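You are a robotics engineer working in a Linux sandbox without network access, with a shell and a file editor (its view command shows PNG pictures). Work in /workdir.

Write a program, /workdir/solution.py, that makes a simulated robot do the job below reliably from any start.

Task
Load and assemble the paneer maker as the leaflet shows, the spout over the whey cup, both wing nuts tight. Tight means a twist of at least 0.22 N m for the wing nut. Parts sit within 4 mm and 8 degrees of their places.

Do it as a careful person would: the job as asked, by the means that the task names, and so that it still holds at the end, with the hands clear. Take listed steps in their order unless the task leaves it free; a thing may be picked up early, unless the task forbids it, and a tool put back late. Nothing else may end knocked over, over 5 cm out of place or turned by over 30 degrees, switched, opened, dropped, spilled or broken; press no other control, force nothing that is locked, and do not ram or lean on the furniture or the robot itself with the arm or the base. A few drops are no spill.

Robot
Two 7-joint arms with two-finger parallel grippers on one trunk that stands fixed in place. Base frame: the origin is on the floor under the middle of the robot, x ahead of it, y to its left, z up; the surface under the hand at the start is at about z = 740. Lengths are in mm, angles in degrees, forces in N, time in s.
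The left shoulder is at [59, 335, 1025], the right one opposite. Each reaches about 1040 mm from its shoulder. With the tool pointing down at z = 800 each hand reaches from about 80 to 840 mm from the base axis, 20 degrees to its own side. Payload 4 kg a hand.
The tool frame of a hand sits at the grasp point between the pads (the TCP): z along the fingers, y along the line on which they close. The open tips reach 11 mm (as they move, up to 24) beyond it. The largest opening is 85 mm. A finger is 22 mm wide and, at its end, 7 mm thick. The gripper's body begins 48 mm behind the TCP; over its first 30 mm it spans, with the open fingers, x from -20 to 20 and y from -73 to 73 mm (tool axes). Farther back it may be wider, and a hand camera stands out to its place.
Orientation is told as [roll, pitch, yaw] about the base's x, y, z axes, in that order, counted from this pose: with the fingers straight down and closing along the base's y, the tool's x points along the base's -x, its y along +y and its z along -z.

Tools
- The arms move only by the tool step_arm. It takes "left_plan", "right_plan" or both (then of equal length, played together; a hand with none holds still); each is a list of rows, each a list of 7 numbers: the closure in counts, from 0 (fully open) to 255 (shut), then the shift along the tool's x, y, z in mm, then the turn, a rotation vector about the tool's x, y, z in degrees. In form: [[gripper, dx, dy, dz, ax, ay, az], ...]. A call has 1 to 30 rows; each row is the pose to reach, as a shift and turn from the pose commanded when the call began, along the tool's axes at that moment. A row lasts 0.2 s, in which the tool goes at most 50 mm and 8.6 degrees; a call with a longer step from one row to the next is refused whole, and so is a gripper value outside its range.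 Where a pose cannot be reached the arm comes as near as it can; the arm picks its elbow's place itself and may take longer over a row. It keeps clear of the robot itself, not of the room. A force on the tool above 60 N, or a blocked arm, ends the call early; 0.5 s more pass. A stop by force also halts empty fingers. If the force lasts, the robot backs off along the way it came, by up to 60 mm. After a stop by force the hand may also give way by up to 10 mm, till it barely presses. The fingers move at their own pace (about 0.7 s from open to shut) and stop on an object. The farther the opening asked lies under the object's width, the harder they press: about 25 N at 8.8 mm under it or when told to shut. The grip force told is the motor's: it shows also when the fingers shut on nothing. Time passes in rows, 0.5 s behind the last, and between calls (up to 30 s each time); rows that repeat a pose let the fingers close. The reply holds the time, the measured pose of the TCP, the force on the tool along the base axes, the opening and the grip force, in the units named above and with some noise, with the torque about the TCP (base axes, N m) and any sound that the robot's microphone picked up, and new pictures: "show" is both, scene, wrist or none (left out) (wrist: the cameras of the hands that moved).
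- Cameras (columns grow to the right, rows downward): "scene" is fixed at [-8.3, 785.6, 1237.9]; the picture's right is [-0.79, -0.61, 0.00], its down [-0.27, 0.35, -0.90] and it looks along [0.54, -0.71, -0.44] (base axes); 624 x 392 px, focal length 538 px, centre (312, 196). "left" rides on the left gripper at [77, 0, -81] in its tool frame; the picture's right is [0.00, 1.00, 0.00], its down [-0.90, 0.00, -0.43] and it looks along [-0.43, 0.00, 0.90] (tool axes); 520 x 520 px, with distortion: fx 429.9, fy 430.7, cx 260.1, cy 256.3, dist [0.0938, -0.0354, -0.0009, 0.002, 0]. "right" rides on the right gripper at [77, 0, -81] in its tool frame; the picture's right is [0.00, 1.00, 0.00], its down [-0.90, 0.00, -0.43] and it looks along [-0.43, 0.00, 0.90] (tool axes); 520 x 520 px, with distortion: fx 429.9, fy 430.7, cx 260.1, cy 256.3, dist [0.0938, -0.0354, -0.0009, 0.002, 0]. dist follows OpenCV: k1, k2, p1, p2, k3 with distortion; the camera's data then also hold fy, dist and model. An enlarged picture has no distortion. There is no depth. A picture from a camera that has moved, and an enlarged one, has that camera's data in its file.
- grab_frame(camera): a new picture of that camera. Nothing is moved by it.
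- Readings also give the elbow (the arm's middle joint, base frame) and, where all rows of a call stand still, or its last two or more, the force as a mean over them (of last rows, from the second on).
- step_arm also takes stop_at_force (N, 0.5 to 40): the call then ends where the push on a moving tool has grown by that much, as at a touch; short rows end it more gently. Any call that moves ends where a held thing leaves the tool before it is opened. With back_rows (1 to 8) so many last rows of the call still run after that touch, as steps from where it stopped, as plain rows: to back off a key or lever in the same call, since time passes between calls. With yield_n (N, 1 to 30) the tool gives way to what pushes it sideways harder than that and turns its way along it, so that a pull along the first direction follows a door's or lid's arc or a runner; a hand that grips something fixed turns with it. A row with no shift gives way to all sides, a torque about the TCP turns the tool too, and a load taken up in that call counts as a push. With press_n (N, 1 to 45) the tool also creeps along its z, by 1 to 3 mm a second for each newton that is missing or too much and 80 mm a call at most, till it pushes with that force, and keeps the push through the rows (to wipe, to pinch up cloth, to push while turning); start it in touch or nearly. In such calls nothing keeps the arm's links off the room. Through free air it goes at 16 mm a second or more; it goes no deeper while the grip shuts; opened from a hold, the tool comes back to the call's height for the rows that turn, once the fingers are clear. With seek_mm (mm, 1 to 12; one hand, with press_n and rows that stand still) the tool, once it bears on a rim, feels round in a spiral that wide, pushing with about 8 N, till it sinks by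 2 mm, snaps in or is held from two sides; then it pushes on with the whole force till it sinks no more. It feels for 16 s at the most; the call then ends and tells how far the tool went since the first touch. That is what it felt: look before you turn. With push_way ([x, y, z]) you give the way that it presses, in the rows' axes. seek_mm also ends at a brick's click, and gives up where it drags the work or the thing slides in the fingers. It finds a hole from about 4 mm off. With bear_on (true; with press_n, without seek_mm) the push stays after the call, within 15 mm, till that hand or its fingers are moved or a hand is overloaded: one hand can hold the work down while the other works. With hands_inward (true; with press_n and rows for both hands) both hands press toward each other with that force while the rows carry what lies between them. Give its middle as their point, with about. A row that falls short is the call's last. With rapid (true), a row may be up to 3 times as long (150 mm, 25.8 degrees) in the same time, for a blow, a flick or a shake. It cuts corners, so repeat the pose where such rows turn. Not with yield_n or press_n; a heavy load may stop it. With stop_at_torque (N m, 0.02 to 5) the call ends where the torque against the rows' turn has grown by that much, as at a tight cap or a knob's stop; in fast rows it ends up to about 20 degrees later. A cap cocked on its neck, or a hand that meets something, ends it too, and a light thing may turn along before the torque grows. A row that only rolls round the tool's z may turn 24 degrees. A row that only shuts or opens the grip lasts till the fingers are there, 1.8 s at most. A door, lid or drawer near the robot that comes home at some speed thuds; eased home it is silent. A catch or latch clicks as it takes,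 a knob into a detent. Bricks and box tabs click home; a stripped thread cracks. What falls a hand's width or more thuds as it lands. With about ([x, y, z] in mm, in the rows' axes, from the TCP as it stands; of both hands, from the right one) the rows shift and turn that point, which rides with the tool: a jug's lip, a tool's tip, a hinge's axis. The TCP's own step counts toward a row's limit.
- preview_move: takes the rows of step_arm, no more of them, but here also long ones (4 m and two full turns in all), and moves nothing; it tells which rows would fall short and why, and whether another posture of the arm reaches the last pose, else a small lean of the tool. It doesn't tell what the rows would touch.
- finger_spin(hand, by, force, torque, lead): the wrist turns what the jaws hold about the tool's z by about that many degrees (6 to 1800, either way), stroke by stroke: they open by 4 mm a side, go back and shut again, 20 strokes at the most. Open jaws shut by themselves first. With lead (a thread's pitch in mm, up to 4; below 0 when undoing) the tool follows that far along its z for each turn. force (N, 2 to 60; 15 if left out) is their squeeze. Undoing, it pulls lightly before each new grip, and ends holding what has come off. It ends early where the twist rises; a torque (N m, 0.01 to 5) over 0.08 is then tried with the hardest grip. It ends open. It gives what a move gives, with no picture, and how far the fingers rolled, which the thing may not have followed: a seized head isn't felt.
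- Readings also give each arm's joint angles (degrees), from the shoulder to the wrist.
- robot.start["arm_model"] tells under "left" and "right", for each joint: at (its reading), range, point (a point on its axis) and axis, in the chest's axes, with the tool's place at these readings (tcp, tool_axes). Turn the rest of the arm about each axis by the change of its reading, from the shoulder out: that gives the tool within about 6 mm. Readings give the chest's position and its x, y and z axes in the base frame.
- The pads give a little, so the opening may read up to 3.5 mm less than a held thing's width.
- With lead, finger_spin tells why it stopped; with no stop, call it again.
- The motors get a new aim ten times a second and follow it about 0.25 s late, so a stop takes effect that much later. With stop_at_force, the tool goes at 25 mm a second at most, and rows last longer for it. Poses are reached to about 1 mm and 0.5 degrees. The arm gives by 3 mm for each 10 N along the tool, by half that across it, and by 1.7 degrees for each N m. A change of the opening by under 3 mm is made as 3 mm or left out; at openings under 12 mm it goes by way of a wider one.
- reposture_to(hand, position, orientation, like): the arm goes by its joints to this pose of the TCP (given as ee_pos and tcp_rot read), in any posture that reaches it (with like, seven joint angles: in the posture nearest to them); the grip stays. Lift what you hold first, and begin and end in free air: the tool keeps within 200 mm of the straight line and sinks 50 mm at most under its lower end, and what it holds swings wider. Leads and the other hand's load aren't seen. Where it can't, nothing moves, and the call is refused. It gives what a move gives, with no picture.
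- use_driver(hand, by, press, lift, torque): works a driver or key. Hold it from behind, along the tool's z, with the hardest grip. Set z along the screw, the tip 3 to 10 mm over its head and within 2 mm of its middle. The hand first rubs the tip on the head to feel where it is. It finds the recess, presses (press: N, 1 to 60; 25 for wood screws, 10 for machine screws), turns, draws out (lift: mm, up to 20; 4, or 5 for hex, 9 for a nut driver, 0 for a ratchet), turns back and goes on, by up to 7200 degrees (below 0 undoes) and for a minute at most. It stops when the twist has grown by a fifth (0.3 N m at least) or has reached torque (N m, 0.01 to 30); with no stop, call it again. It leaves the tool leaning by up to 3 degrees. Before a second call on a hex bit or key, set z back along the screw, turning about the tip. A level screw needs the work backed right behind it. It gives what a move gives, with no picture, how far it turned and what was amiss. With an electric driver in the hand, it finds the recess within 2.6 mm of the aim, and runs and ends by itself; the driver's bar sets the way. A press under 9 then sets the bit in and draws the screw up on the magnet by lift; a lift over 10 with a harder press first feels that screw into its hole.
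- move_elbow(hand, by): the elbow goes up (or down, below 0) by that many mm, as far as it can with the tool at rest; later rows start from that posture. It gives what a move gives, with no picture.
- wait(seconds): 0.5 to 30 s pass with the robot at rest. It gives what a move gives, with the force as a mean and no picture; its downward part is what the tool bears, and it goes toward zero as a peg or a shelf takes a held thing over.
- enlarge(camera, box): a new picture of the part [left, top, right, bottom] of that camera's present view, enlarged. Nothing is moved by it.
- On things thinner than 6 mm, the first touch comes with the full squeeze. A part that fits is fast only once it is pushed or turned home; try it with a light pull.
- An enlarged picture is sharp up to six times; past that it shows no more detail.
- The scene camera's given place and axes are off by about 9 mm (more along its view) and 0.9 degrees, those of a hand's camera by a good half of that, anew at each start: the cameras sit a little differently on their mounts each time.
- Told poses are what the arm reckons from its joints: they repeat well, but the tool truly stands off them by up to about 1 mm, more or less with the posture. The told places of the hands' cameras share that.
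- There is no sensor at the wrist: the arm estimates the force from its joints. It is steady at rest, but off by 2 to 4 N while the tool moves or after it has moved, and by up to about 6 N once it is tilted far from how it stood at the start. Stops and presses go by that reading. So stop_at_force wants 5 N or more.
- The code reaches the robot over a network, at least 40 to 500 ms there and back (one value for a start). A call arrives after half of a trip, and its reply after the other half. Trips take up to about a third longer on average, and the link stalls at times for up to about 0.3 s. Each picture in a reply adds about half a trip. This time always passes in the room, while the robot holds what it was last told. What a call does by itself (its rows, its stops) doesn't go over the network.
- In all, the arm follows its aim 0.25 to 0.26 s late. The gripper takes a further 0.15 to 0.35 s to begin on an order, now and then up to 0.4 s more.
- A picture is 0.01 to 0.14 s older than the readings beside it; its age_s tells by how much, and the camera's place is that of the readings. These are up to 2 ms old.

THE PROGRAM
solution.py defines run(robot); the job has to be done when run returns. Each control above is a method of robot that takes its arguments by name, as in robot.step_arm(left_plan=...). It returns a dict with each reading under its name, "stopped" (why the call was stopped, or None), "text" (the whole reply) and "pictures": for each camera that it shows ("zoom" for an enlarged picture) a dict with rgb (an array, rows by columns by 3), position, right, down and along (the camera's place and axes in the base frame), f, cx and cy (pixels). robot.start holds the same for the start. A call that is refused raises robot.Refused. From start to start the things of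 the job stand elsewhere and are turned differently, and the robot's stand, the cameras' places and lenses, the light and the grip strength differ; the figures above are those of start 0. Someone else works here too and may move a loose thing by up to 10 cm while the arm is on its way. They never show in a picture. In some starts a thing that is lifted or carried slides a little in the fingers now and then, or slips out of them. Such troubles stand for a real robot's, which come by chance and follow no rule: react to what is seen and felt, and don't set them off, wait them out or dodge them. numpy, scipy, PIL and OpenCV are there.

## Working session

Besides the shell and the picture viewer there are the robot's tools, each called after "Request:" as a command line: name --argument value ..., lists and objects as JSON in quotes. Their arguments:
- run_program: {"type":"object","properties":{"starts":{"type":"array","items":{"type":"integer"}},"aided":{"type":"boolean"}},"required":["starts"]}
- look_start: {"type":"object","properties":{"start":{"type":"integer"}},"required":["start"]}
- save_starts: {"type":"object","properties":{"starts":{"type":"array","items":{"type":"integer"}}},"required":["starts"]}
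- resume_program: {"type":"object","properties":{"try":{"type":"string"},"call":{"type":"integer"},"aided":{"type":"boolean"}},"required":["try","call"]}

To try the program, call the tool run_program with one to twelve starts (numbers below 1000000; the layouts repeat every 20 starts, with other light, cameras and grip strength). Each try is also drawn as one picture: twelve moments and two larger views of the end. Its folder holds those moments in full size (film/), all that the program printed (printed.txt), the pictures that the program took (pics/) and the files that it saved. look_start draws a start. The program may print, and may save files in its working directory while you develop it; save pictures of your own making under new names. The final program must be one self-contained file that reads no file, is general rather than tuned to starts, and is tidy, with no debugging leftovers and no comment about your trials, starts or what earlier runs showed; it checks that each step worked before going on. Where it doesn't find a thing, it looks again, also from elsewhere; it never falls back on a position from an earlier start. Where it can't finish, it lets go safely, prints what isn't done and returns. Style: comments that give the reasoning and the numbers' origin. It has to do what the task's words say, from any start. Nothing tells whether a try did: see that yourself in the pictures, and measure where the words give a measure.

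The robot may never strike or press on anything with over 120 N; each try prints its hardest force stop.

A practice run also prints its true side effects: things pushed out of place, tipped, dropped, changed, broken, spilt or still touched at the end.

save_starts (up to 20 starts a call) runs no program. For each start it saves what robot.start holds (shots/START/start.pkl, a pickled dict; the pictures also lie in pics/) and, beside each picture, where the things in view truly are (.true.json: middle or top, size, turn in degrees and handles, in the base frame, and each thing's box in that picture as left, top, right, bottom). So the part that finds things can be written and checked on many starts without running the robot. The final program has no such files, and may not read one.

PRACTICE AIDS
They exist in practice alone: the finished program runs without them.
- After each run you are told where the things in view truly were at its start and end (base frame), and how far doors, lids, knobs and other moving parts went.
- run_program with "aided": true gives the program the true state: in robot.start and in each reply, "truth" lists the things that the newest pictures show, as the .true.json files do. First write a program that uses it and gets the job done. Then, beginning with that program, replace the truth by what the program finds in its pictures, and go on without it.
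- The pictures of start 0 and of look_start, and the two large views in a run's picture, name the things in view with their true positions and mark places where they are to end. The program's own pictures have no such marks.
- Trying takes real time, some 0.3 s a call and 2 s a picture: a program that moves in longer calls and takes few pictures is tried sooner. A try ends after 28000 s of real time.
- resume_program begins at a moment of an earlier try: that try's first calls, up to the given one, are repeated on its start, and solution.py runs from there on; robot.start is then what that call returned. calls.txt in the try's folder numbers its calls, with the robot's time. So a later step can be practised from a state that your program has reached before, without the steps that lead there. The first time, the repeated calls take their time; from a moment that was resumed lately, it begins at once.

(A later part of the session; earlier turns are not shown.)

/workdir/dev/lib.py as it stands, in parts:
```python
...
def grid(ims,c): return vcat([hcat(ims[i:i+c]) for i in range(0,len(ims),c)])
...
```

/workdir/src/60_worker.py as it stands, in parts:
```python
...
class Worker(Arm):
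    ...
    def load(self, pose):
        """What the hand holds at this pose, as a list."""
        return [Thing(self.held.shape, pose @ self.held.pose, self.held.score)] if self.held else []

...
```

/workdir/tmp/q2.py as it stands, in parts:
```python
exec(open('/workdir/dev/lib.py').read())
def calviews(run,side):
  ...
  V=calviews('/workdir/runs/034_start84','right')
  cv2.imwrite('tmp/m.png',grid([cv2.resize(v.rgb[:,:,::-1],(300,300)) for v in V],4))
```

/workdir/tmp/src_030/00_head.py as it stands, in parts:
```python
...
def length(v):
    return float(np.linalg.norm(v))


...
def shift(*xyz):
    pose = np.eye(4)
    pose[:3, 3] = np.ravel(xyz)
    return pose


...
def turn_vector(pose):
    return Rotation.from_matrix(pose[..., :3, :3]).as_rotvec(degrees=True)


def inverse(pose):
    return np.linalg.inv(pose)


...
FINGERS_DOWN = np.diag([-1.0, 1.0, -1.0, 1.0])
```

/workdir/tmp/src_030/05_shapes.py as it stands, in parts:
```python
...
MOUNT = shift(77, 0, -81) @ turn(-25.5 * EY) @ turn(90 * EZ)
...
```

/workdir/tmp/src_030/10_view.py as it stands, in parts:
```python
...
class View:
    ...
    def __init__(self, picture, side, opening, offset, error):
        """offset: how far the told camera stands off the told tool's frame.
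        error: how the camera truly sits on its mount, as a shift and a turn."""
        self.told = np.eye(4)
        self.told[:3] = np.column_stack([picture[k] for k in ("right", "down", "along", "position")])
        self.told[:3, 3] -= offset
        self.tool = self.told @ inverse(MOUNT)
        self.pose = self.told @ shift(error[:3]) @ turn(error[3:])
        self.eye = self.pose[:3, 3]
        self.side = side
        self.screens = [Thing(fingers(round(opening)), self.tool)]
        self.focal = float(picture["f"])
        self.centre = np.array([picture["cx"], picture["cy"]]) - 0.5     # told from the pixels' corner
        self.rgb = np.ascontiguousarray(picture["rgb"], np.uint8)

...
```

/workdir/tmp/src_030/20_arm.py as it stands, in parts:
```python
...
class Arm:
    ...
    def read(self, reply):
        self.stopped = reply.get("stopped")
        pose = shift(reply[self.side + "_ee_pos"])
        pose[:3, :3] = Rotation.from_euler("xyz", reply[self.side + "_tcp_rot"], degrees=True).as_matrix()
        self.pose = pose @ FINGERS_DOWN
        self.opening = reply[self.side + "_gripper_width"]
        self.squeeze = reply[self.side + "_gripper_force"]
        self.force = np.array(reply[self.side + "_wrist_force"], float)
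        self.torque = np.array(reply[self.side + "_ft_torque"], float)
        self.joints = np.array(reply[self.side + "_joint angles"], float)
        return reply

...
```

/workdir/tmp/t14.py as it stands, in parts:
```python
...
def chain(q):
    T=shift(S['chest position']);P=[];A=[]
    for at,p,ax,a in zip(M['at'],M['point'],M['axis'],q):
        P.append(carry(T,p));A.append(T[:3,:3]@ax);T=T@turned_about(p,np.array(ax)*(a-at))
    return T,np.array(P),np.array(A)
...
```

```bash
cd /workdir && sed '/def drag/,/part.pose = shift(way)/d' src/60_worker.py
```

```text
# ---------------------------------------------------------------- an arm at work

TOUCH = 7.0               # N; the force reading wanders by up to 4 N while the arm moves
TRAVEL_HEIGHT = 890.0     # the TCP crosses the table no lower, so that a held hoop clears a standing one


@functools.cache
def sight_lines(distance):
    """Directions to look in, and for each the tool poses that look at the origin that way."""
    directions = [-pose[:3, 2] for pose in leaning((0, 1), (20, 8), (36, 12), (52, 12))]
    return np.array(directions), np.array([[aimed_at(np.zeros(3), direction, distance, roll)
                                            for roll in range(0, 360, 30)] for direction in directions])


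def level_axes(tool):
    """The level directions along the pads, toward the camera, and across them."""
    return level(heading(tool[:3, 1]) + np.array([90, 0]))


def descent(seat, height, place):
    """The poses from a height down to a seat. Under its thread a post leaves a bore only 0.6 mm of play,
    which is about as much as the arm strays, so there the way winds slowly round."""
    poses = [shift(0, 0, height) @ seat] * 2
    while height > 0:
        narrow = place.on_post and abs(place.entry - THREAD - height) < 4
        height = max(0, height - (0.35 if narrow else 1.8))
        poses.append(shift(height * EZ + 0.6 * narrow * level(60.0 * len(poses))) @ seat)
    return poses


class Worker(Arm):
    """An arm that minds what stands on the table, and moves parts."""

    def __init__(self, robot, side, bench):
        super().__init__(robot, side, bench.wall)
        self.bench = bench
        self.held = None      # the part in the jaws, with its pose in the tool frame
        self.grip = None      # how it is held
        self.missed = []      # the grasps that have failed since the last good one
        self.chance = np.random.default_rng(0)

    # -------- getting about

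    @property
    def parking(self):
        """High before the shoulder or farther out, so that the other arm has the base to itself."""
        out = max([SHOULDER[1], *(self.sign * board.middle[1] + 100 for board in self.bench.boards)])
        return shift(310, self.sign * out, 1100) @ turn(180 * EZ) @ FINGERS_DOWN

    def load(self, pose):
        """What the hand holds at this pose, as a list."""
        return [Thing(self.held.shape, pose @ self.held.pose, self.held.score)] if self.held else []

    def look(self, things=(), margin=0.0):
        view = super().look(things, margin)
        view.screens += self.load(view.tool)
        return view

    def room(self, pose):
        opening, things = round(self.opening), self.bench.things()
        return min(thing.gap(things) for thing in (Thing(fingers(opening), pose), Thing(hand_body(opening), pose),
                                                   self.forearm(pose), *self.load(pose)))

    def easy_pose(self, near, height):
        """An upright pose in the middle of the joints' ranges, toward a point but never outward."""
        out = self.sign * min(self.sign * heading(near - self.shoulder), 0)
        return shift(*(self.shoulder + 420 * level(out))[:2], height) @ turn((out + 180) * EZ) @ FINGERS_DOWN

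    def raised(self, pose, height, slant=0.0):
        """The pose lifted to a height, at a slant away from the base, then drawn to the middle of the joints'
        ranges as far as it needs."""
        away = level(heading(carry(pose, -100 * EZ) - self.bench.base.middle))
        pose = shift(max(0, height - pose[2, 3]) * (EZ + slant * away)) @ pose
        poses = [pose] + between(pose, self.easy_pose(carry(pose, -WRIST_TO_TCP * EZ), pose[2, 3]), 10, 4)
        return poses[np.argmax(self.leeway(poses) > -1)]

    def route(self, end):
        """Poses that lead up, across and down to the end, at the least height that is clear; else None."""
        start, step = self.aim, 30 if self.held else 40
        tight = min(self.room(start), self.room(end), 5) - 1.5      # going up or down, no worse than at the ends
        lowest = min(start[2, 3], end[2, 3])
        if length((end - start)[:2, 3]) > 60:
            lowest = max(lowest, TRAVEL_HEIGHT)
        heights = np.arange(lowest, max(lowest, 1140) + 1, 35)
        detours = [], [self.easy_pose(end[:3, 3], 1100)]
        for margin, slant, detour, height in itertools.product((12, 4), (0, 0.35), detours, heights):
            corners = [start, self.raised(start, height, slant), *detour, self.raised(end, height, slant), end]
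            legs = [self.way(a, b, step) for a, b in itertools.pairwise(corners)]
            if None in legs:
                continue
            across = [corners[1]] + sum(legs[1:-1], [])
            if (all(self.room(pose) > margin for pose in across[::-4] + across)
                    and all(self.room(pose) > tight for pose in legs[0] + legs[-1])):
                # The arm follows a row late, so each corner is given twice to keep it from being cut.
                return [pose for leg, a in zip(legs, corners) if not np.allclose(a, leg[-1]) for pose in leg + leg[-1:]]
        return None

    def untangle(self):
        """The arm picks its own posture and can work itself into a corner; high up, it takes the planned one."""
        self.move(self.raised(self.aim, CLEAR_HEIGHT + 50), 30)
        if self.room(self.pose) >= FAR:
            self.reposture(self.easy_pose(self.pose[:3, 3], CLEAR_HEIGHT + 50))

    def travel(self, end):
        for again in (False, True):
            if again or abs(self.joints[2]) > 75:
                self.untangle()
            poses = self.route(end)
            arrived = poses is not None and self.play(poses)
            self.check_hold()
            if arrived:
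                return
            trace("stuck", dict(note=(poses is None, self.stopped, self.joints)))
        raise Setback("the arm cannot get there")

    def park(self):
        if length((self.pose - self.parking)[:3, 3]) > 20:
            self.travel(self.parking)

    def tour(self, thing, distance=230):
        """Stop at two places from which the camera sees a thing, at least 33 degrees apart."""
        directions, poses = (np.concatenate(pair) for pair in zip(sight_lines(distance), sight_lines(distance + 90)))
        poses = shift(thing.middle) @ poses
        hidden = np.zeros(len(directions))
        points = thing.skin[::len(thing.shape.skin) // 60 + 1]
        for index, direction in enumerate(directions):
            hidden[index] = np.any([other.blocks(points, thing.middle - distance * direction)
                                    for other in self.bench.blockers(thing)], 0).mean()
        # A little chance makes a second look differ from the first.
        costs = 4 * hidden + 0.8 * (np.arange(len(hidden)) >= len(hidden) / 2) + 0.4 * self.chance.random(len(hidden))
        costs = (costs + 1 + directions[:, 2])[:, None] + self.strain(poses.reshape(-1, 4, 4)).reshape(len(poses), -1) / 2
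        for _ in range(2):
            turning = np.linalg.norm(poses[..., :3, :3] - self.pose[:3, :3], axis=(2, 3)) / 2
            for index in zip(*np.unravel_index(np.argsort(costs + turning, None), costs.shape)):
                if costs[index] == np.inf:
                    raise Setback("there is no place to look from")
                if self.room(poses[index]) > 18:
                    break
            self.travel(poses[index])
            if not self.held:
                self.set_opening(FULL_OPENING)      # out of the picture
            yield
            costs[directions @ directions[index[0]] > np.cos(np.radians(33))] = np.inf

    # -------- taking and putting

    @property
    def empty(self):
        """Free jaws read 0.3 N at most; those shut on nothing read a force, but no opening."""
        return self.squeeze < 0.45 or self.opening < 1.5

    def reluctance(self, grasp):
        """A cost for a grasp that is much like one that has failed."""
        return 4 * sum(length((grasp - old)[:3, 3]) < 12 and length(turn_vector(inverse(grasp) @ old)) < 15
                       for old in self.missed)

    def check_hold(self):
        """A part that has left the jaws is noted as lying somewhere under them."""
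        if self.held and self.empty:
            part, = self.load(self.pose)
            self.held = None
            raise Lost(f"the {part.shape.name} is not in the fingers", part)

    def feel_to(self, poses):
        """Go slowly through the poses till something is in the way. Returns how much of the way is left."""
        self.play(poses, stop_at_force=TOUCH)
        self.check_hold()
        return length((poses[-1] - self.pose)[:3, 3]) if self.stopped else 0.0

    def pick(self, part, plan):
        bench, grip = self.bench, plan.grip
        self.missed.append(plan.grasp)
        self.set_opening(max(grip.width + 2 * plan.sweep, 13))     # under 12 mm the jaws go by way of a wider opening
        self.travel(plan.grasp @ shift(0, 0, -BACK_OFF))
        view = self.look([part], 10)
        seen = fit(part, [view], bench.blockers(part), 2.5, (2, 2, 0.1, 1, 1, 2))
        trace("pregrasp", locals())
        if seen.score < 0.35 * part.score:
            raise Setback(f"the {part.shape.name} is no longer where it was")
        grasp = shift((seen.middle - part.middle) / 2) @ plan.grasp      # both looks count alike
        close = grasp @ shift(0, 0, -6)
        left = self.feel_to(between(self.aim, close, 4) + between(close, grasp, 1.5))
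        if left > 2.5:
            self.move(grasp @ shift(0, 0, -BACK_OFF), 10)
            raise Setback(f"the fingers met something {left:.0f} mm short of the {part.shape.name}")
        if left:
            self.move(shift(0, 0, 0.8) @ self.aim, 2)
        self.set_opening(grip.ask)
        if grip.soft and self.squeeze < 1.6:      # cakes differ; 3 mm is the jaws' least step
            self.set_opening(grip.ask - 3.1)
        trace("grip", locals())
        if self.empty or not (grip.soft or -6 < self.opening - grip.width < 3):
            width = self.opening
            self.set_opening(max(width, grip.width) + 10)
            self.move(grasp @ shift(0, 0, -BACK_OFF), 10)
            raise Setback(f"the jaws closed to {width:.0f} mm, which is not the {part.shape.name}")
        bench.loose.remove(part)
        self.grip, self.missed = grip, []
        self.held = Thing(part.shape, inverse(self.pose) @ grasp @ inverse(plan.style), part.score)
        self.held.pose[1, 3] = inverse(plan.style)[1, 3]       # the jaws have centred it
        self.move(shift(0, 0, BACK_OFF) @ self.aim, 8)
        self.check_hold()


    def measure_hold(self, view):
        """See how the part sits in the jaws. It can slide along the pads and swing between them."""
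        held, grip = self.held, self.grip
        squashed = np.diag([1, self.opening / grip.width if grip.soft else 1, 1, 1]) @ held.pose
        pinch = (tip_reach(self.opening) - 3) * EZ
        view = copy.copy(view)
        view.screens = view.screens[:1]      # the fingers alone

        def fitted(sunk, swung, reach, spread):
            pose = shift(0, 0, -sunk) @ view.tool @ turned_about(pinch, swung * EY) @ squashed
            return fit(Thing(held.shape, pose), [view], [], reach, spread, view.tool[:3, :3])

        # One picture tells little about the distance, so the depth in the jaws is kept unless the part has moved.
        seen = fitted(0, 0, 2, (0.6, 0.25, 0.08, 0.4, 1, 0.6))
        if seen.score < 0.7 * held.score or length(seen.middle - carry(view.tool @ squashed, held.shape.middle)) > 1:
            other = best_of(fitted(sunk, swung, 3.5, (3, 1, 3, 2, 8, 3)) for sunk in (0, 3, 6, 10) for swung in (0, 15, -15))
            if other.score > 1.15 * seen.score + 0.03:
                seen = other
        trace("hold", locals())
        if seen.score > GLIMPSED:
            held.pose = inverse(view.tool) @ seen.pose @ inverse(squashed) @ held.pose

    def hover(self, place, release):
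        """The poses over a place to look from; aside of it if the held part would hide the guides.
        A post is first looked at from as nearly above as can be, where its height does not matter."""
        above = shift(0, 0, place.entry + LOOK_HEIGHT) @ release
        tops = [guide.skin[guide.shape.skin[:, 2] > guide.shape.skin[:, 2].max() - 1] for guide in self.bench.guides(place)]
        poses = [shift(aside @ level_axes(release)) @ above
                 for aside in sorted(itertools.product(range(-80, 81, 10), repeat=2), key=length) if tops]

        def serves(pose):
            screens = *self.load(pose), Thing(fingers(round(self.opening)), pose)
            hidden = min(np.any([~in_frame(pose, top), *(screen.blocks(top, (pose @ MOUNT)[:3, 3]) for screen in screens)], 0).mean()
                         for top in tops)
            return hidden < (0.1 if place.on_post else 0.6) and self.leeway(pose)[0] > -3 and self.room(pose) > 5

        def slant(pose):
            return min(angle_between((pose @ MOUNT)[:3, 3] - top.mean(0), EZ) for top in tops)

        return [next(filter(serves, some), above) for some in ([sorted(poses, key=slant)] if place.on_post else []) + [poses]]

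    def lined_up(self, place, goal):
        """The tool pose, nearest to the present one, that has the held part at the goal."""
        now = self.pose @ self.held.pose
        if place.spins is ALL_ROUND:
            wanted = turn(swing(now[:3, 2], goal[:3, 2])) @ now
            wanted[:3, 3] = goal[:3, 3]
        else:
            wanted = max(goal @ place.spins, key=lambda pose: (pose * now)[:3, :3].sum())
        return wanted @ inverse(self.held.pose)

    def lower(self, release, place):
        """Lower the held part to its seat. Returns False, back at the height to look from, if it will not go."""
        entry = place.entry
        above = shift(0, 0, entry + 4) @ release
        arrived = self.play(between(self.aim, shift(0, 0, 8) @ above, 10, 3) + [above] * 2)
        self.check_hold()
        if not arrived:
            return False
        # A part that catches is tried a little aside, first along the pads, where its hold is least sure.
        for nudge in [(0, 0), (-1, 0), (1, 0), (0, 1), (0, -1), (-1, -1), (-1, 1), (1, 1), (1, -1), (2, 0), (-2, 0)]:
            seat = shift(0.8 * np.array(nudge) @ level_axes(release) + 0.3 * EZ) @ release
            left = self.feel_to(descent(seat, self.aim[2, 3] + 2.5 * any(nudge) - seat[2, 3], place))
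            trace("lower", locals())
            if left <= 2.5 or self.grip.soft:      # curd is never pushed twice
                return True
        self.move(shift(0, 0, entry + LOOK_HEIGHT) @ release, 6)
        self.check_hold()
        return False

    def let_go(self, rise):
        """Open the jaws and draw the hand up."""
        self.held = None
        self.set_opening(max(self.grip.width, self.opening, 10) + 2 * RELEASE)
        self.move(shift(0, 0, rise) @ self.aim, 8)
```

Request:
save_starts --starts '[100,101,102,103,104,105,106,107,108,109,110,111,112,113,114,115,116,117,118,119]'

```text
shots/100: start.pkl, pics/000_scene.true.json, pics/000_right.true.json, pics/000_left.true.json
shots/101: start.pkl, pics/000_scene.true.json, pics/000_right.true.json, pics/000_left.true.json
shots/102: start.pkl, pics/000_scene.true.json, pics/000_right.true.json, pics/000_left.true.json
shots/103: start.pkl, pics/000_scene.true.json, pics/000_right.true.json, pics/000_left.true.json
shots/104: start.pkl, pics/000_scene.true.json, pics/000_right.true.json, pics/000_left.true.json
shots/105: start.pkl, pics/000_scene.true.json, pics/000_right.true.json, pics/000_left.true.json
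shots/106: start.pkl, pics/000_scene.true.json, pics/000_right.true.json, pics/000_left.true.json
shots/107: start.pkl, pics/000_scene.true.json, pics/000_right.true.json, pics/000_left.true.json
shots/108: start.pkl, pics/000_scene.true.json, pics/000_right.true.json, pics/000_left.true.json
shots/109: start.pkl, pics/000_scene.true.json, pics/000_right.true.json, pics/000_left.true.json
shots/110: start.pkl, pics/000_scene.true.json, pics/000_right.true.json, pics/000_left.true.json
shots/111: start.pkl, pics/000_scene.true.json, pics/000_right.true.json, pics/000_left.true.json
shots/112: start.pkl, pics/000_scene.true.json, pics/000_right.true.json, pics/000_left.true.json
shots/113: start.pkl, pics/000_scene.true.json, pics/000_right.true.json, pics/000_left.true.json
shots/114: start.pkl, pics/000_scene.true.json, pics/000_right.true.json, pics/000_left.true.json
shots/115: start.pkl, pics/000_scene.true.json, pics/000_right.true.json, pics/000_left.true.json
shots/116: start.pkl, pics/000_scene.true.json, pics/000_right.true.json, pics/000_left.true.json
shots/117: start.pkl, pics/000_scene.true.json, pics/000_right.true.json, pics/000_left.true.json
shots/118: start.pkl, pics/000_scene.true.json, pics/000_right.true.json, pics/000_left.true.json
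shots/119: start.pkl, pics/000_scene.true.json, pics/000_right.true.json, pics/000_left.true.json
```

Request:
save_starts --starts '[120,121,122,123,124,125,126,127,128,129,130,131,132,133,134,135,136,137,138,139]'

```text
shots/120: start.pkl, pics/000_scene.true.json, pics/000_right.true.json, pics/000_left.true.json
shots/121: start.pkl, pics/000_scene.true.json, pics/000_right.true.json, pics/000_left.true.json
shots/122: start.pkl, pics/000_scene.true.json, pics/000_right.true.json, pics/000_left.true.json
shots/123: start.pkl, pics/000_scene.true.json, pics/000_right.true.json, pics/000_left.true.json
shots/124: start.pkl, pics/000_scene.true.json, pics/000_right.true.json, pics/000_left.true.json
shots/125: start.pkl, pics/000_scene.true.json, pics/000_right.true.json, pics/000_left.true.json
shots/126: start.pkl, pics/000_scene.true.json, pics/000_right.true.json, pics/000_left.true.json
shots/127: start.pkl, pics/000_scene.true.json, pics/000_right.true.json, pics/000_left.true.json
shots/128: start.pkl, pics/000_scene.true.json, pics/000_right.true.json, pics/000_left.true.json
shots/129: start.pkl, pics/000_scene.true.json, pics/000_right.true.json, pics/000_left.true.json
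shots/130: start.pkl, pics/000_scene.true.json, pics/000_right.true.json, pics/000_left.true.json
shots/131: start.pkl, pics/000_scene.true.json, pics/000_right.true.json, pics/000_left.true.json
shots/132: start.pkl, pics/000_scene.true.json, pics/000_right.true.json, pics/000_left.true.json
shots/133: start.pkl, pics/000_scene.true.json, pics/000_right.true.json, pics/000_left.true.json
shots/134: start.pkl, pics/000_scene.true.json, pics/000_right.true.json, pics/000_left.true.json
shots/135: start.pkl, pics/000_scene.true.json, pics/000_right.true.json, pics/000_left.true.json
shots/136: start.pkl, pics/000_scene.true.json, pics/000_right.true.json, pics/000_left.true.json
shots/137: start.pkl, pics/000_scene.true.json, pics/000_right.true.json, pics/000_left.true.json
shots/138: start.pkl, pics/000_scene.true.json, pics/000_right.true.json, pics/000_left.true.json
shots/139: start.pkl, pics/000_scene.true.json, pics/000_right.true.json, pics/000_left.true.json
```

Request:
save_starts --starts '[140,141,142,143,144,145,146,147,148,149,150,151,152,153,154,155,156,157,158,159]'

```text
shots/140: start.pkl, pics/000_scene.true.json, pics/000_right.true.json, pics/000_left.true.json
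shots/141: start.pkl, pics/000_scene.true.json, pics/000_right.true.json, pics/000_left.true.json
shots/142: start.pkl, pics/000_scene.true.json, pics/000_right.true.json, pics/000_left.true.json
shots/143: start.pkl, pics/000_scene.true.json, pics/000_right.true.json, pics/000_left.true.json
shots/144: start.pkl, pics/000_scene.true.json, pics/000_right.true.json, pics/000_left.true.json
shots/145: start.pkl, pics/000_scene.true.json, pics/000_right.true.json, pics/000_left.true.json
shots/146: start.pkl, pics/000_scene.true.json, pics/000_right.true.json, pics/000_left.true.json
shots/147: start.pkl, pics/000_scene.true.json, pics/000_right.true.json, pics/000_left.true.json
shots/148: start.pkl, pics/000_scene.true.json, pics/000_right.true.json, pics/000_left.true.json
shots/149: start.pkl, pics/000_scene.true.json, pics/000_right.true.json, pics/000_left.true.json
shots/150: start.pkl, pics/000_scene.true.json, pics/000_right.true.json, pics/000_left.true.json
shots/151: start.pkl, pics/000_scene.true.json, pics/000_right.true.json, pics/000_left.true.json
shots/152: start.pkl, pics/000_scene.true.json, pics/000_right.true.json, pics/000_left.true.json
shots/153: start.pkl, pics/000_scene.true.json, pics/000_right.true.json, pics/000_left.true.json
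shots/154: start.pkl, pics/000_scene.true.json, pics/000_right.true.json, pics/000_left.true.json
shots/155: start.pkl, pics/000_scene.true.json, pics/000_right.true.json, pics/000_left.true.json
shots/156: start.pkl, pics/000_scene.true.json, pics/000_right.true.json, pics/000_left.true.json
shots/157: start.pkl, pics/000_scene.true.json, pics/000_right.true.json, pics/000_left.true.json
shots/158: start.pkl, pics/000_scene.true.json, pics/000_right.true.json, pics/000_left.true.json
shots/159: start.pkl, pics/000_scene.true.json, pics/000_right.true.json, pics/000_left.true.json
```

Request:
save_starts --starts '[160,161,162,163,164,165,166,167,168,169,170,171,172,173,174,175,176,177,178,179]'

```text
shots/160: start.pkl, pics/000_scene.true.json, pics/000_right.true.json, pics/000_left.true.json
shots/161: start.pkl, pics/000_scene.true.json, pics/000_right.true.json, pics/000_left.true.json
shots/162: start.pkl, pics/000_scene.true.json, pics/000_right.true.json, pics/000_left.true.json
shots/163: start.pkl, pics/000_scene.true.json, pics/000_right.true.json, pics/000_left.true.json
shots/164: start.pkl, pics/000_scene.true.json, pics/000_right.true.json, pics/000_left.true.json
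shots/165: start.pkl, pics/000_scene.true.json, pics/000_right.true.json, pics/000_left.true.json
shots/166: start.pkl, pics/000_scene.true.json, pics/000_right.true.json, pics/000_left.true.json
shots/167: start.pkl, pics/000_scene.true.json, pics/000_right.true.json, pics/000_left.true.json
shots/168: start.pkl, pics/000_scene.true.json, pics/000_right.true.json, pics/000_left.true.json
shots/169: start.pkl, pics/000_scene.true.json, pics/000_right.true.json, pics/000_left.true.json
shots/170: start.pkl, pics/000_scene.true.json, pics/000_right.true.json, pics/000_left.true.json
shots/171: start.pkl, pics/000_scene.true.json, pics/000_right.true.json, pics/000_left.true.json
shots/172: start.pkl, pics/000_scene.true.json, pics/000_right.true.json, pics/000_left.true.json
shots/173: start.pkl, pics/000_scene.true.json, pics/000_right.true.json, pics/000_left.true.json
shots/174: start.pkl, pics/000_scene.true.json, pics/000_right.true.json, pics/000_left.true.json
shots/175: start.pkl, pics/000_scene.true.json, pics/000_right.true.json, pics/000_left.true.json
shots/176: start.pkl, pics/000_scene.true.json, pics/000_right.true.json, pics/000_left.true.json
shots/177: start.pkl, pics/000_scene.true.json, pics/000_right.true.json, pics/000_left.true.json
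shots/178: start.pkl, pics/000_scene.true.json, pics/000_right.true.json, pics/000_left.true.json
shots/179: start.pkl, pics/000_scene.true.json, pics/000_right.true.json, pics/000_left.true.json
```

Request:
save_starts --starts '[180,181,182,183,184,185,186,187,188,189,90,191,192,193,194,195,196,197,198,199]'

```text
shots/180: start.pkl, pics/000_scene.true.json, pics/000_right.true.json, pics/000_left.true.json
shots/181: start.pkl, pics/000_scene.true.json, pics/000_right.true.json, pics/000_left.true.json
shots/182: start.pkl, pics/000_scene.true.json, pics/000_right.true.json, pics/000_left.true.json
shots/183: start.pkl, pics/000_scene.true.json, pics/000_right.true.json, pics/000_left.true.json
shots/184: start.pkl, pics/000_scene.true.json, pics/000_right.true.json, pics/000_left.true.json
shots/185: start.pkl, pics/000_scene.true.json, pics/000_right.true.json, pics/000_left.true.json
shots/186: start.pkl, pics/000_scene.true.json, pics/000_right.true.json, pics/000_left.true.json
shots/187: start.pkl, pics/000_scene.true.json, pics/000_right.true.json, pics/000_left.true.json
shots/188: start.pkl, pics/000_scene.true.json, pics/000_right.true.json, pics/000_left.true.json
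shots/189: start.pkl, pics/000_scene.true.json, pics/000_right.true.json, pics/000_left.true.json
shots/90: start.pkl, pics/000_scene.true.json, pics/000_right.true.json, pics/000_left.true.json
shots/191: start.pkl, pics/000_scene.true.json, pics/000_right.true.json, pics/000_left.true.json
shots/192: start.pkl, pics/000_scene.true.json, pics/000_right.true.json, pics/000_left.true.json
shots/193: start.pkl, pics/000_scene.true.json, pics/000_right.true.json, pics/000_left.true.json
shots/194: start.pkl, pics/000_scene.true.json, pics/000_right.true.json, pics/000_left.true.json
shots/195: start.pkl, pics/000_scene.true.json, pics/000_right.true.json, pics/000_left.true.json
shots/196: start.pkl, pics/000_scene.true.json, pics/000_right.true.json, pics/000_left.true.json
shots/197: start.pkl, pics/000_scene.true.json, pics/000_right.true.json, pics/000_left.true.json
shots/198: start.pkl, pics/000_scene.true.json, pics/000_right.true.json, pics/000_left.true.json
shots/199: start.pkl, pics/000_scene.true.json, pics/000_right.true.json, pics/000_left.true.json
```

```bash
cd /workdir && cp -r src tmp/src_034 && cat tmp/ed.py; sed -n 1,60p src/20_arm.py | grep -n "camera_\|def \|class " ; grep -c "no way to take" runs/030_start75/out.txt; grep -n "skin" src/05_shapes.py | head
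```

```text
def edit(f,*pairs):
    f=f if '/' in f else '/workdir/src/'+f+'.py';s=open(f).read()
    for a,b in zip(pairs[::2],pairs[1::2]):
        if isinstance(a,tuple):
            i=s.index(a[0]);j=s.index(a[1],i) if a[1] else len(s);s=s[:i]+b+s[j:]
        else:
            assert a in s,(f,a);s=s.replace(a,b)
    open(f,'w').write(s)
19:def between(start, end, step, step_angle=7.5, extra_roll=0.0):
34:class Arm:
37:    def __init__(self, robot, side, wall):
42:        self.camera_offset, self.camera_error = np.zeros(3), np.zeros(6)
47:    def read(self, reply):
59:    def trim_aim(self):
10
4:# are from it, and points on its skin.
60:    def skin(self):
110:    def skin(self):
127:    def skin(self):
128:        return np.vstack([solid.skin() for solid in self.solids])
132:        return (self.skin.min(0) + self.skin.max(0)) / 2
136:        return self.skin.max(0) - self.middle
140:        return np.linalg.norm(self.skin - self.middle, axis=1).max()
181:    def skin(self):
182:        return carry(self.pose, self.shape.skin)
```

```bash
cd /workdir && export OMP_NUM_THREADS=1 OPENBLAS_NUM_THREADS=1 && cat > tmp/q1.py <<'E'
exec(open('/workdir/dev/lib.py').read())
def P_of(s,side):
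    P=shift(s[side+'_ee_pos']);P[:3,:3]=Rotation.from_euler('xyz',s[side+'_tcp_rot'],degrees=True).as_matrix();return P@FINGERS_DOWN
rows=[];keys=[];chest=[]
for f in sorted(glob.glob('shots/*/start.pkl'),key=lambda f:int(f.split('/')[1])):
    s=pickle.load(open(f,'rb'));k=int(f.split('/')[1]);chest.append([*s['chest position'],*s['left_ee_pos'],*s['right_ee_pos']])
    for side in('left','right'):
        p=s['pictures'][side];T=np.eye(4);T[:3]=np.column_stack([p[q] for q in ("right", "down", "along", "position")])
        d=inverse(P_of(s,side)@MOUNT)@T
        im=np.array(p['rgb'],np.float32)[:330];l=np.log(cv2.GaussianBlur(im,(0,0),2)+8)
        g=im[...,1];hp=g-cv2.GaussianBlur(g,(0,0),1.5)
        e=lambda s_:np.percentile(np.hypot(*np.gradient(cv2.GaussianBlur(g,(0,0),s_))),99.5)
        rows.append([p['f'],p['cx'],p['cy'],p['dist'][0],*d[:3,3],length(turn_vector(d)),(l[...,0]-l[...,1]).mean(),(l[...,2]-l[...,1]).mean(),l[...,1].mean(),np.median(abs(hp))*1.48,e(0.7)/e(2.5),l.std(2).mean()]);keys.append((k,side))
A=np.array(rows);N='f cx cy k1 dx dy dz rot r b light noise sharp sat'.split()
grp=np.array([k%20*2+(s=='right') for k,s in keys])
for c in (8,9,10,12,13):
    for g in set(grp): A[grp==g,c]-=np.median(A[grp==g,c])
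for c,n in enumerate(N):
    o=np.argsort(A[:,c]);print(n,np.percentile(A[:,c],[0,2,16,50,84,98,100]).round(3),'low',[f'{keys[i][0]}{keys[i][1][0]}' for i in o[:4]],'high',[f'{keys[i][0]}{keys[i][1][0]}' for i in o[::-1][:4]])
print(np.min(chest,0),np.max(chest,0))
pickle.dump((keys,A,N),open('tmp/camstats.pkl','wb'))
ims=[]
for c in (8,9,10,11,12):
    o=np.argsort(A[:,c])
    for i in (o[0],o[-1]):
        k,s=keys[i];im=cv2.resize(cv2.imread(f'shots/{k}/pics/000_{s}.png'),(250,250),interpolation=cv2.INTER_AREA);cv2.putText(im,f'{N[c]} {k}{s[0]} {A[i,c]:.2f}',(3,16),0,.55,(0,255,255),2);ims.append(im)
cv2.imwrite('tmp/m.png',grid(ims[::2]+ims[1::2],5))
E
python tmp/q1.py
```

```text
f [429.9 429.9 429.9 429.9 429.9 429.9 429.9] low ['0l', '0r', '1l', '1r'] high ['199r', '199l', '198r', '198l']
cx [260.1 260.1 260.1 260.1 260.1 260.1 260.1] low ['0l', '0r', '1l', '1r'] high ['199r', '199l', '198r', '198l']
cy [256.3 256.3 256.3 256.3 256.3 256.3 256.3] low ['0l', '0r', '1l', '1r'] high ['199r', '199l', '198r', '198l']
k1 [0.09 0.09 0.09 0.09 0.09 0.09 0.09] low ['0l', '0r', '1l', '1r'] high ['199r', '199l', '198r', '198l']
dx [-1.17 -1.   -0.5   0.03  0.65  1.    1.24] low ['127r', '19r', '135r', '142r'] high ['193r', '129r', '195r', '182r']
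dy [-1.24 -1.08 -0.58  0.3   0.82  1.19  1.41] low ['175r', '148r', '140r', '126r'] high ['106l', '14l', '188l', '112l']
dz [-1.53 -1.25 -0.99 -0.2   0.53  3.18  8.95] low ['103l', '131l', '148l', '140l'] high ['106l', '84r', '104r', '162l']
rot [0.01 0.03 0.06 0.09 0.13 0.2  0.23] low ['194l', '6l', '162r', '184l'] high ['112l', '149l', '112r', '104r']
r [-0.23 -0.1  -0.04  0.    0.04  0.1   0.2 ] low ['90r', '179l', '105r', '158r'] high ['129l', '163l', '168l', '117l']
b [-0.18 -0.13 -0.05  0.    0.04  0.11  0.15] low ['175r', '175l', '111r', '12r'] high ['102r', '179r', '90r', '102l']
light [-0.52 -0.22 -0.1   0.    0.12  0.29  0.41] low ['134r', '135l', '163l', '175l'] high ['126l', '137r', '131r', '131l']
noise [0.71 0.86 1.14 1.54 2.18 2.59 2.75] low ['108l', '196l', '108r', '114l'] high ['90r', '196r', '198l', '178r']
sharp [-0.57 -0.39 -0.17  0.    0.18  0.47  0.75] low ['108l', '100r', '2r', '104l'] high ['156l', '163r', '149l', '131l']
sat [-0.09 -0.05 -0.02  0.    0.02  0.07  0.11] low ['179r', '105r', '90r', '102r'] high ['175r', '163l', '106r', '12r']
[  -0.3   -0.3 1024.5  374.2   40.2  993.6  373.  -417.1  992.1] [   0.3    0.4 1025.   561.9  393.9 1101.4  569.2  -48.4 1102.6]
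```

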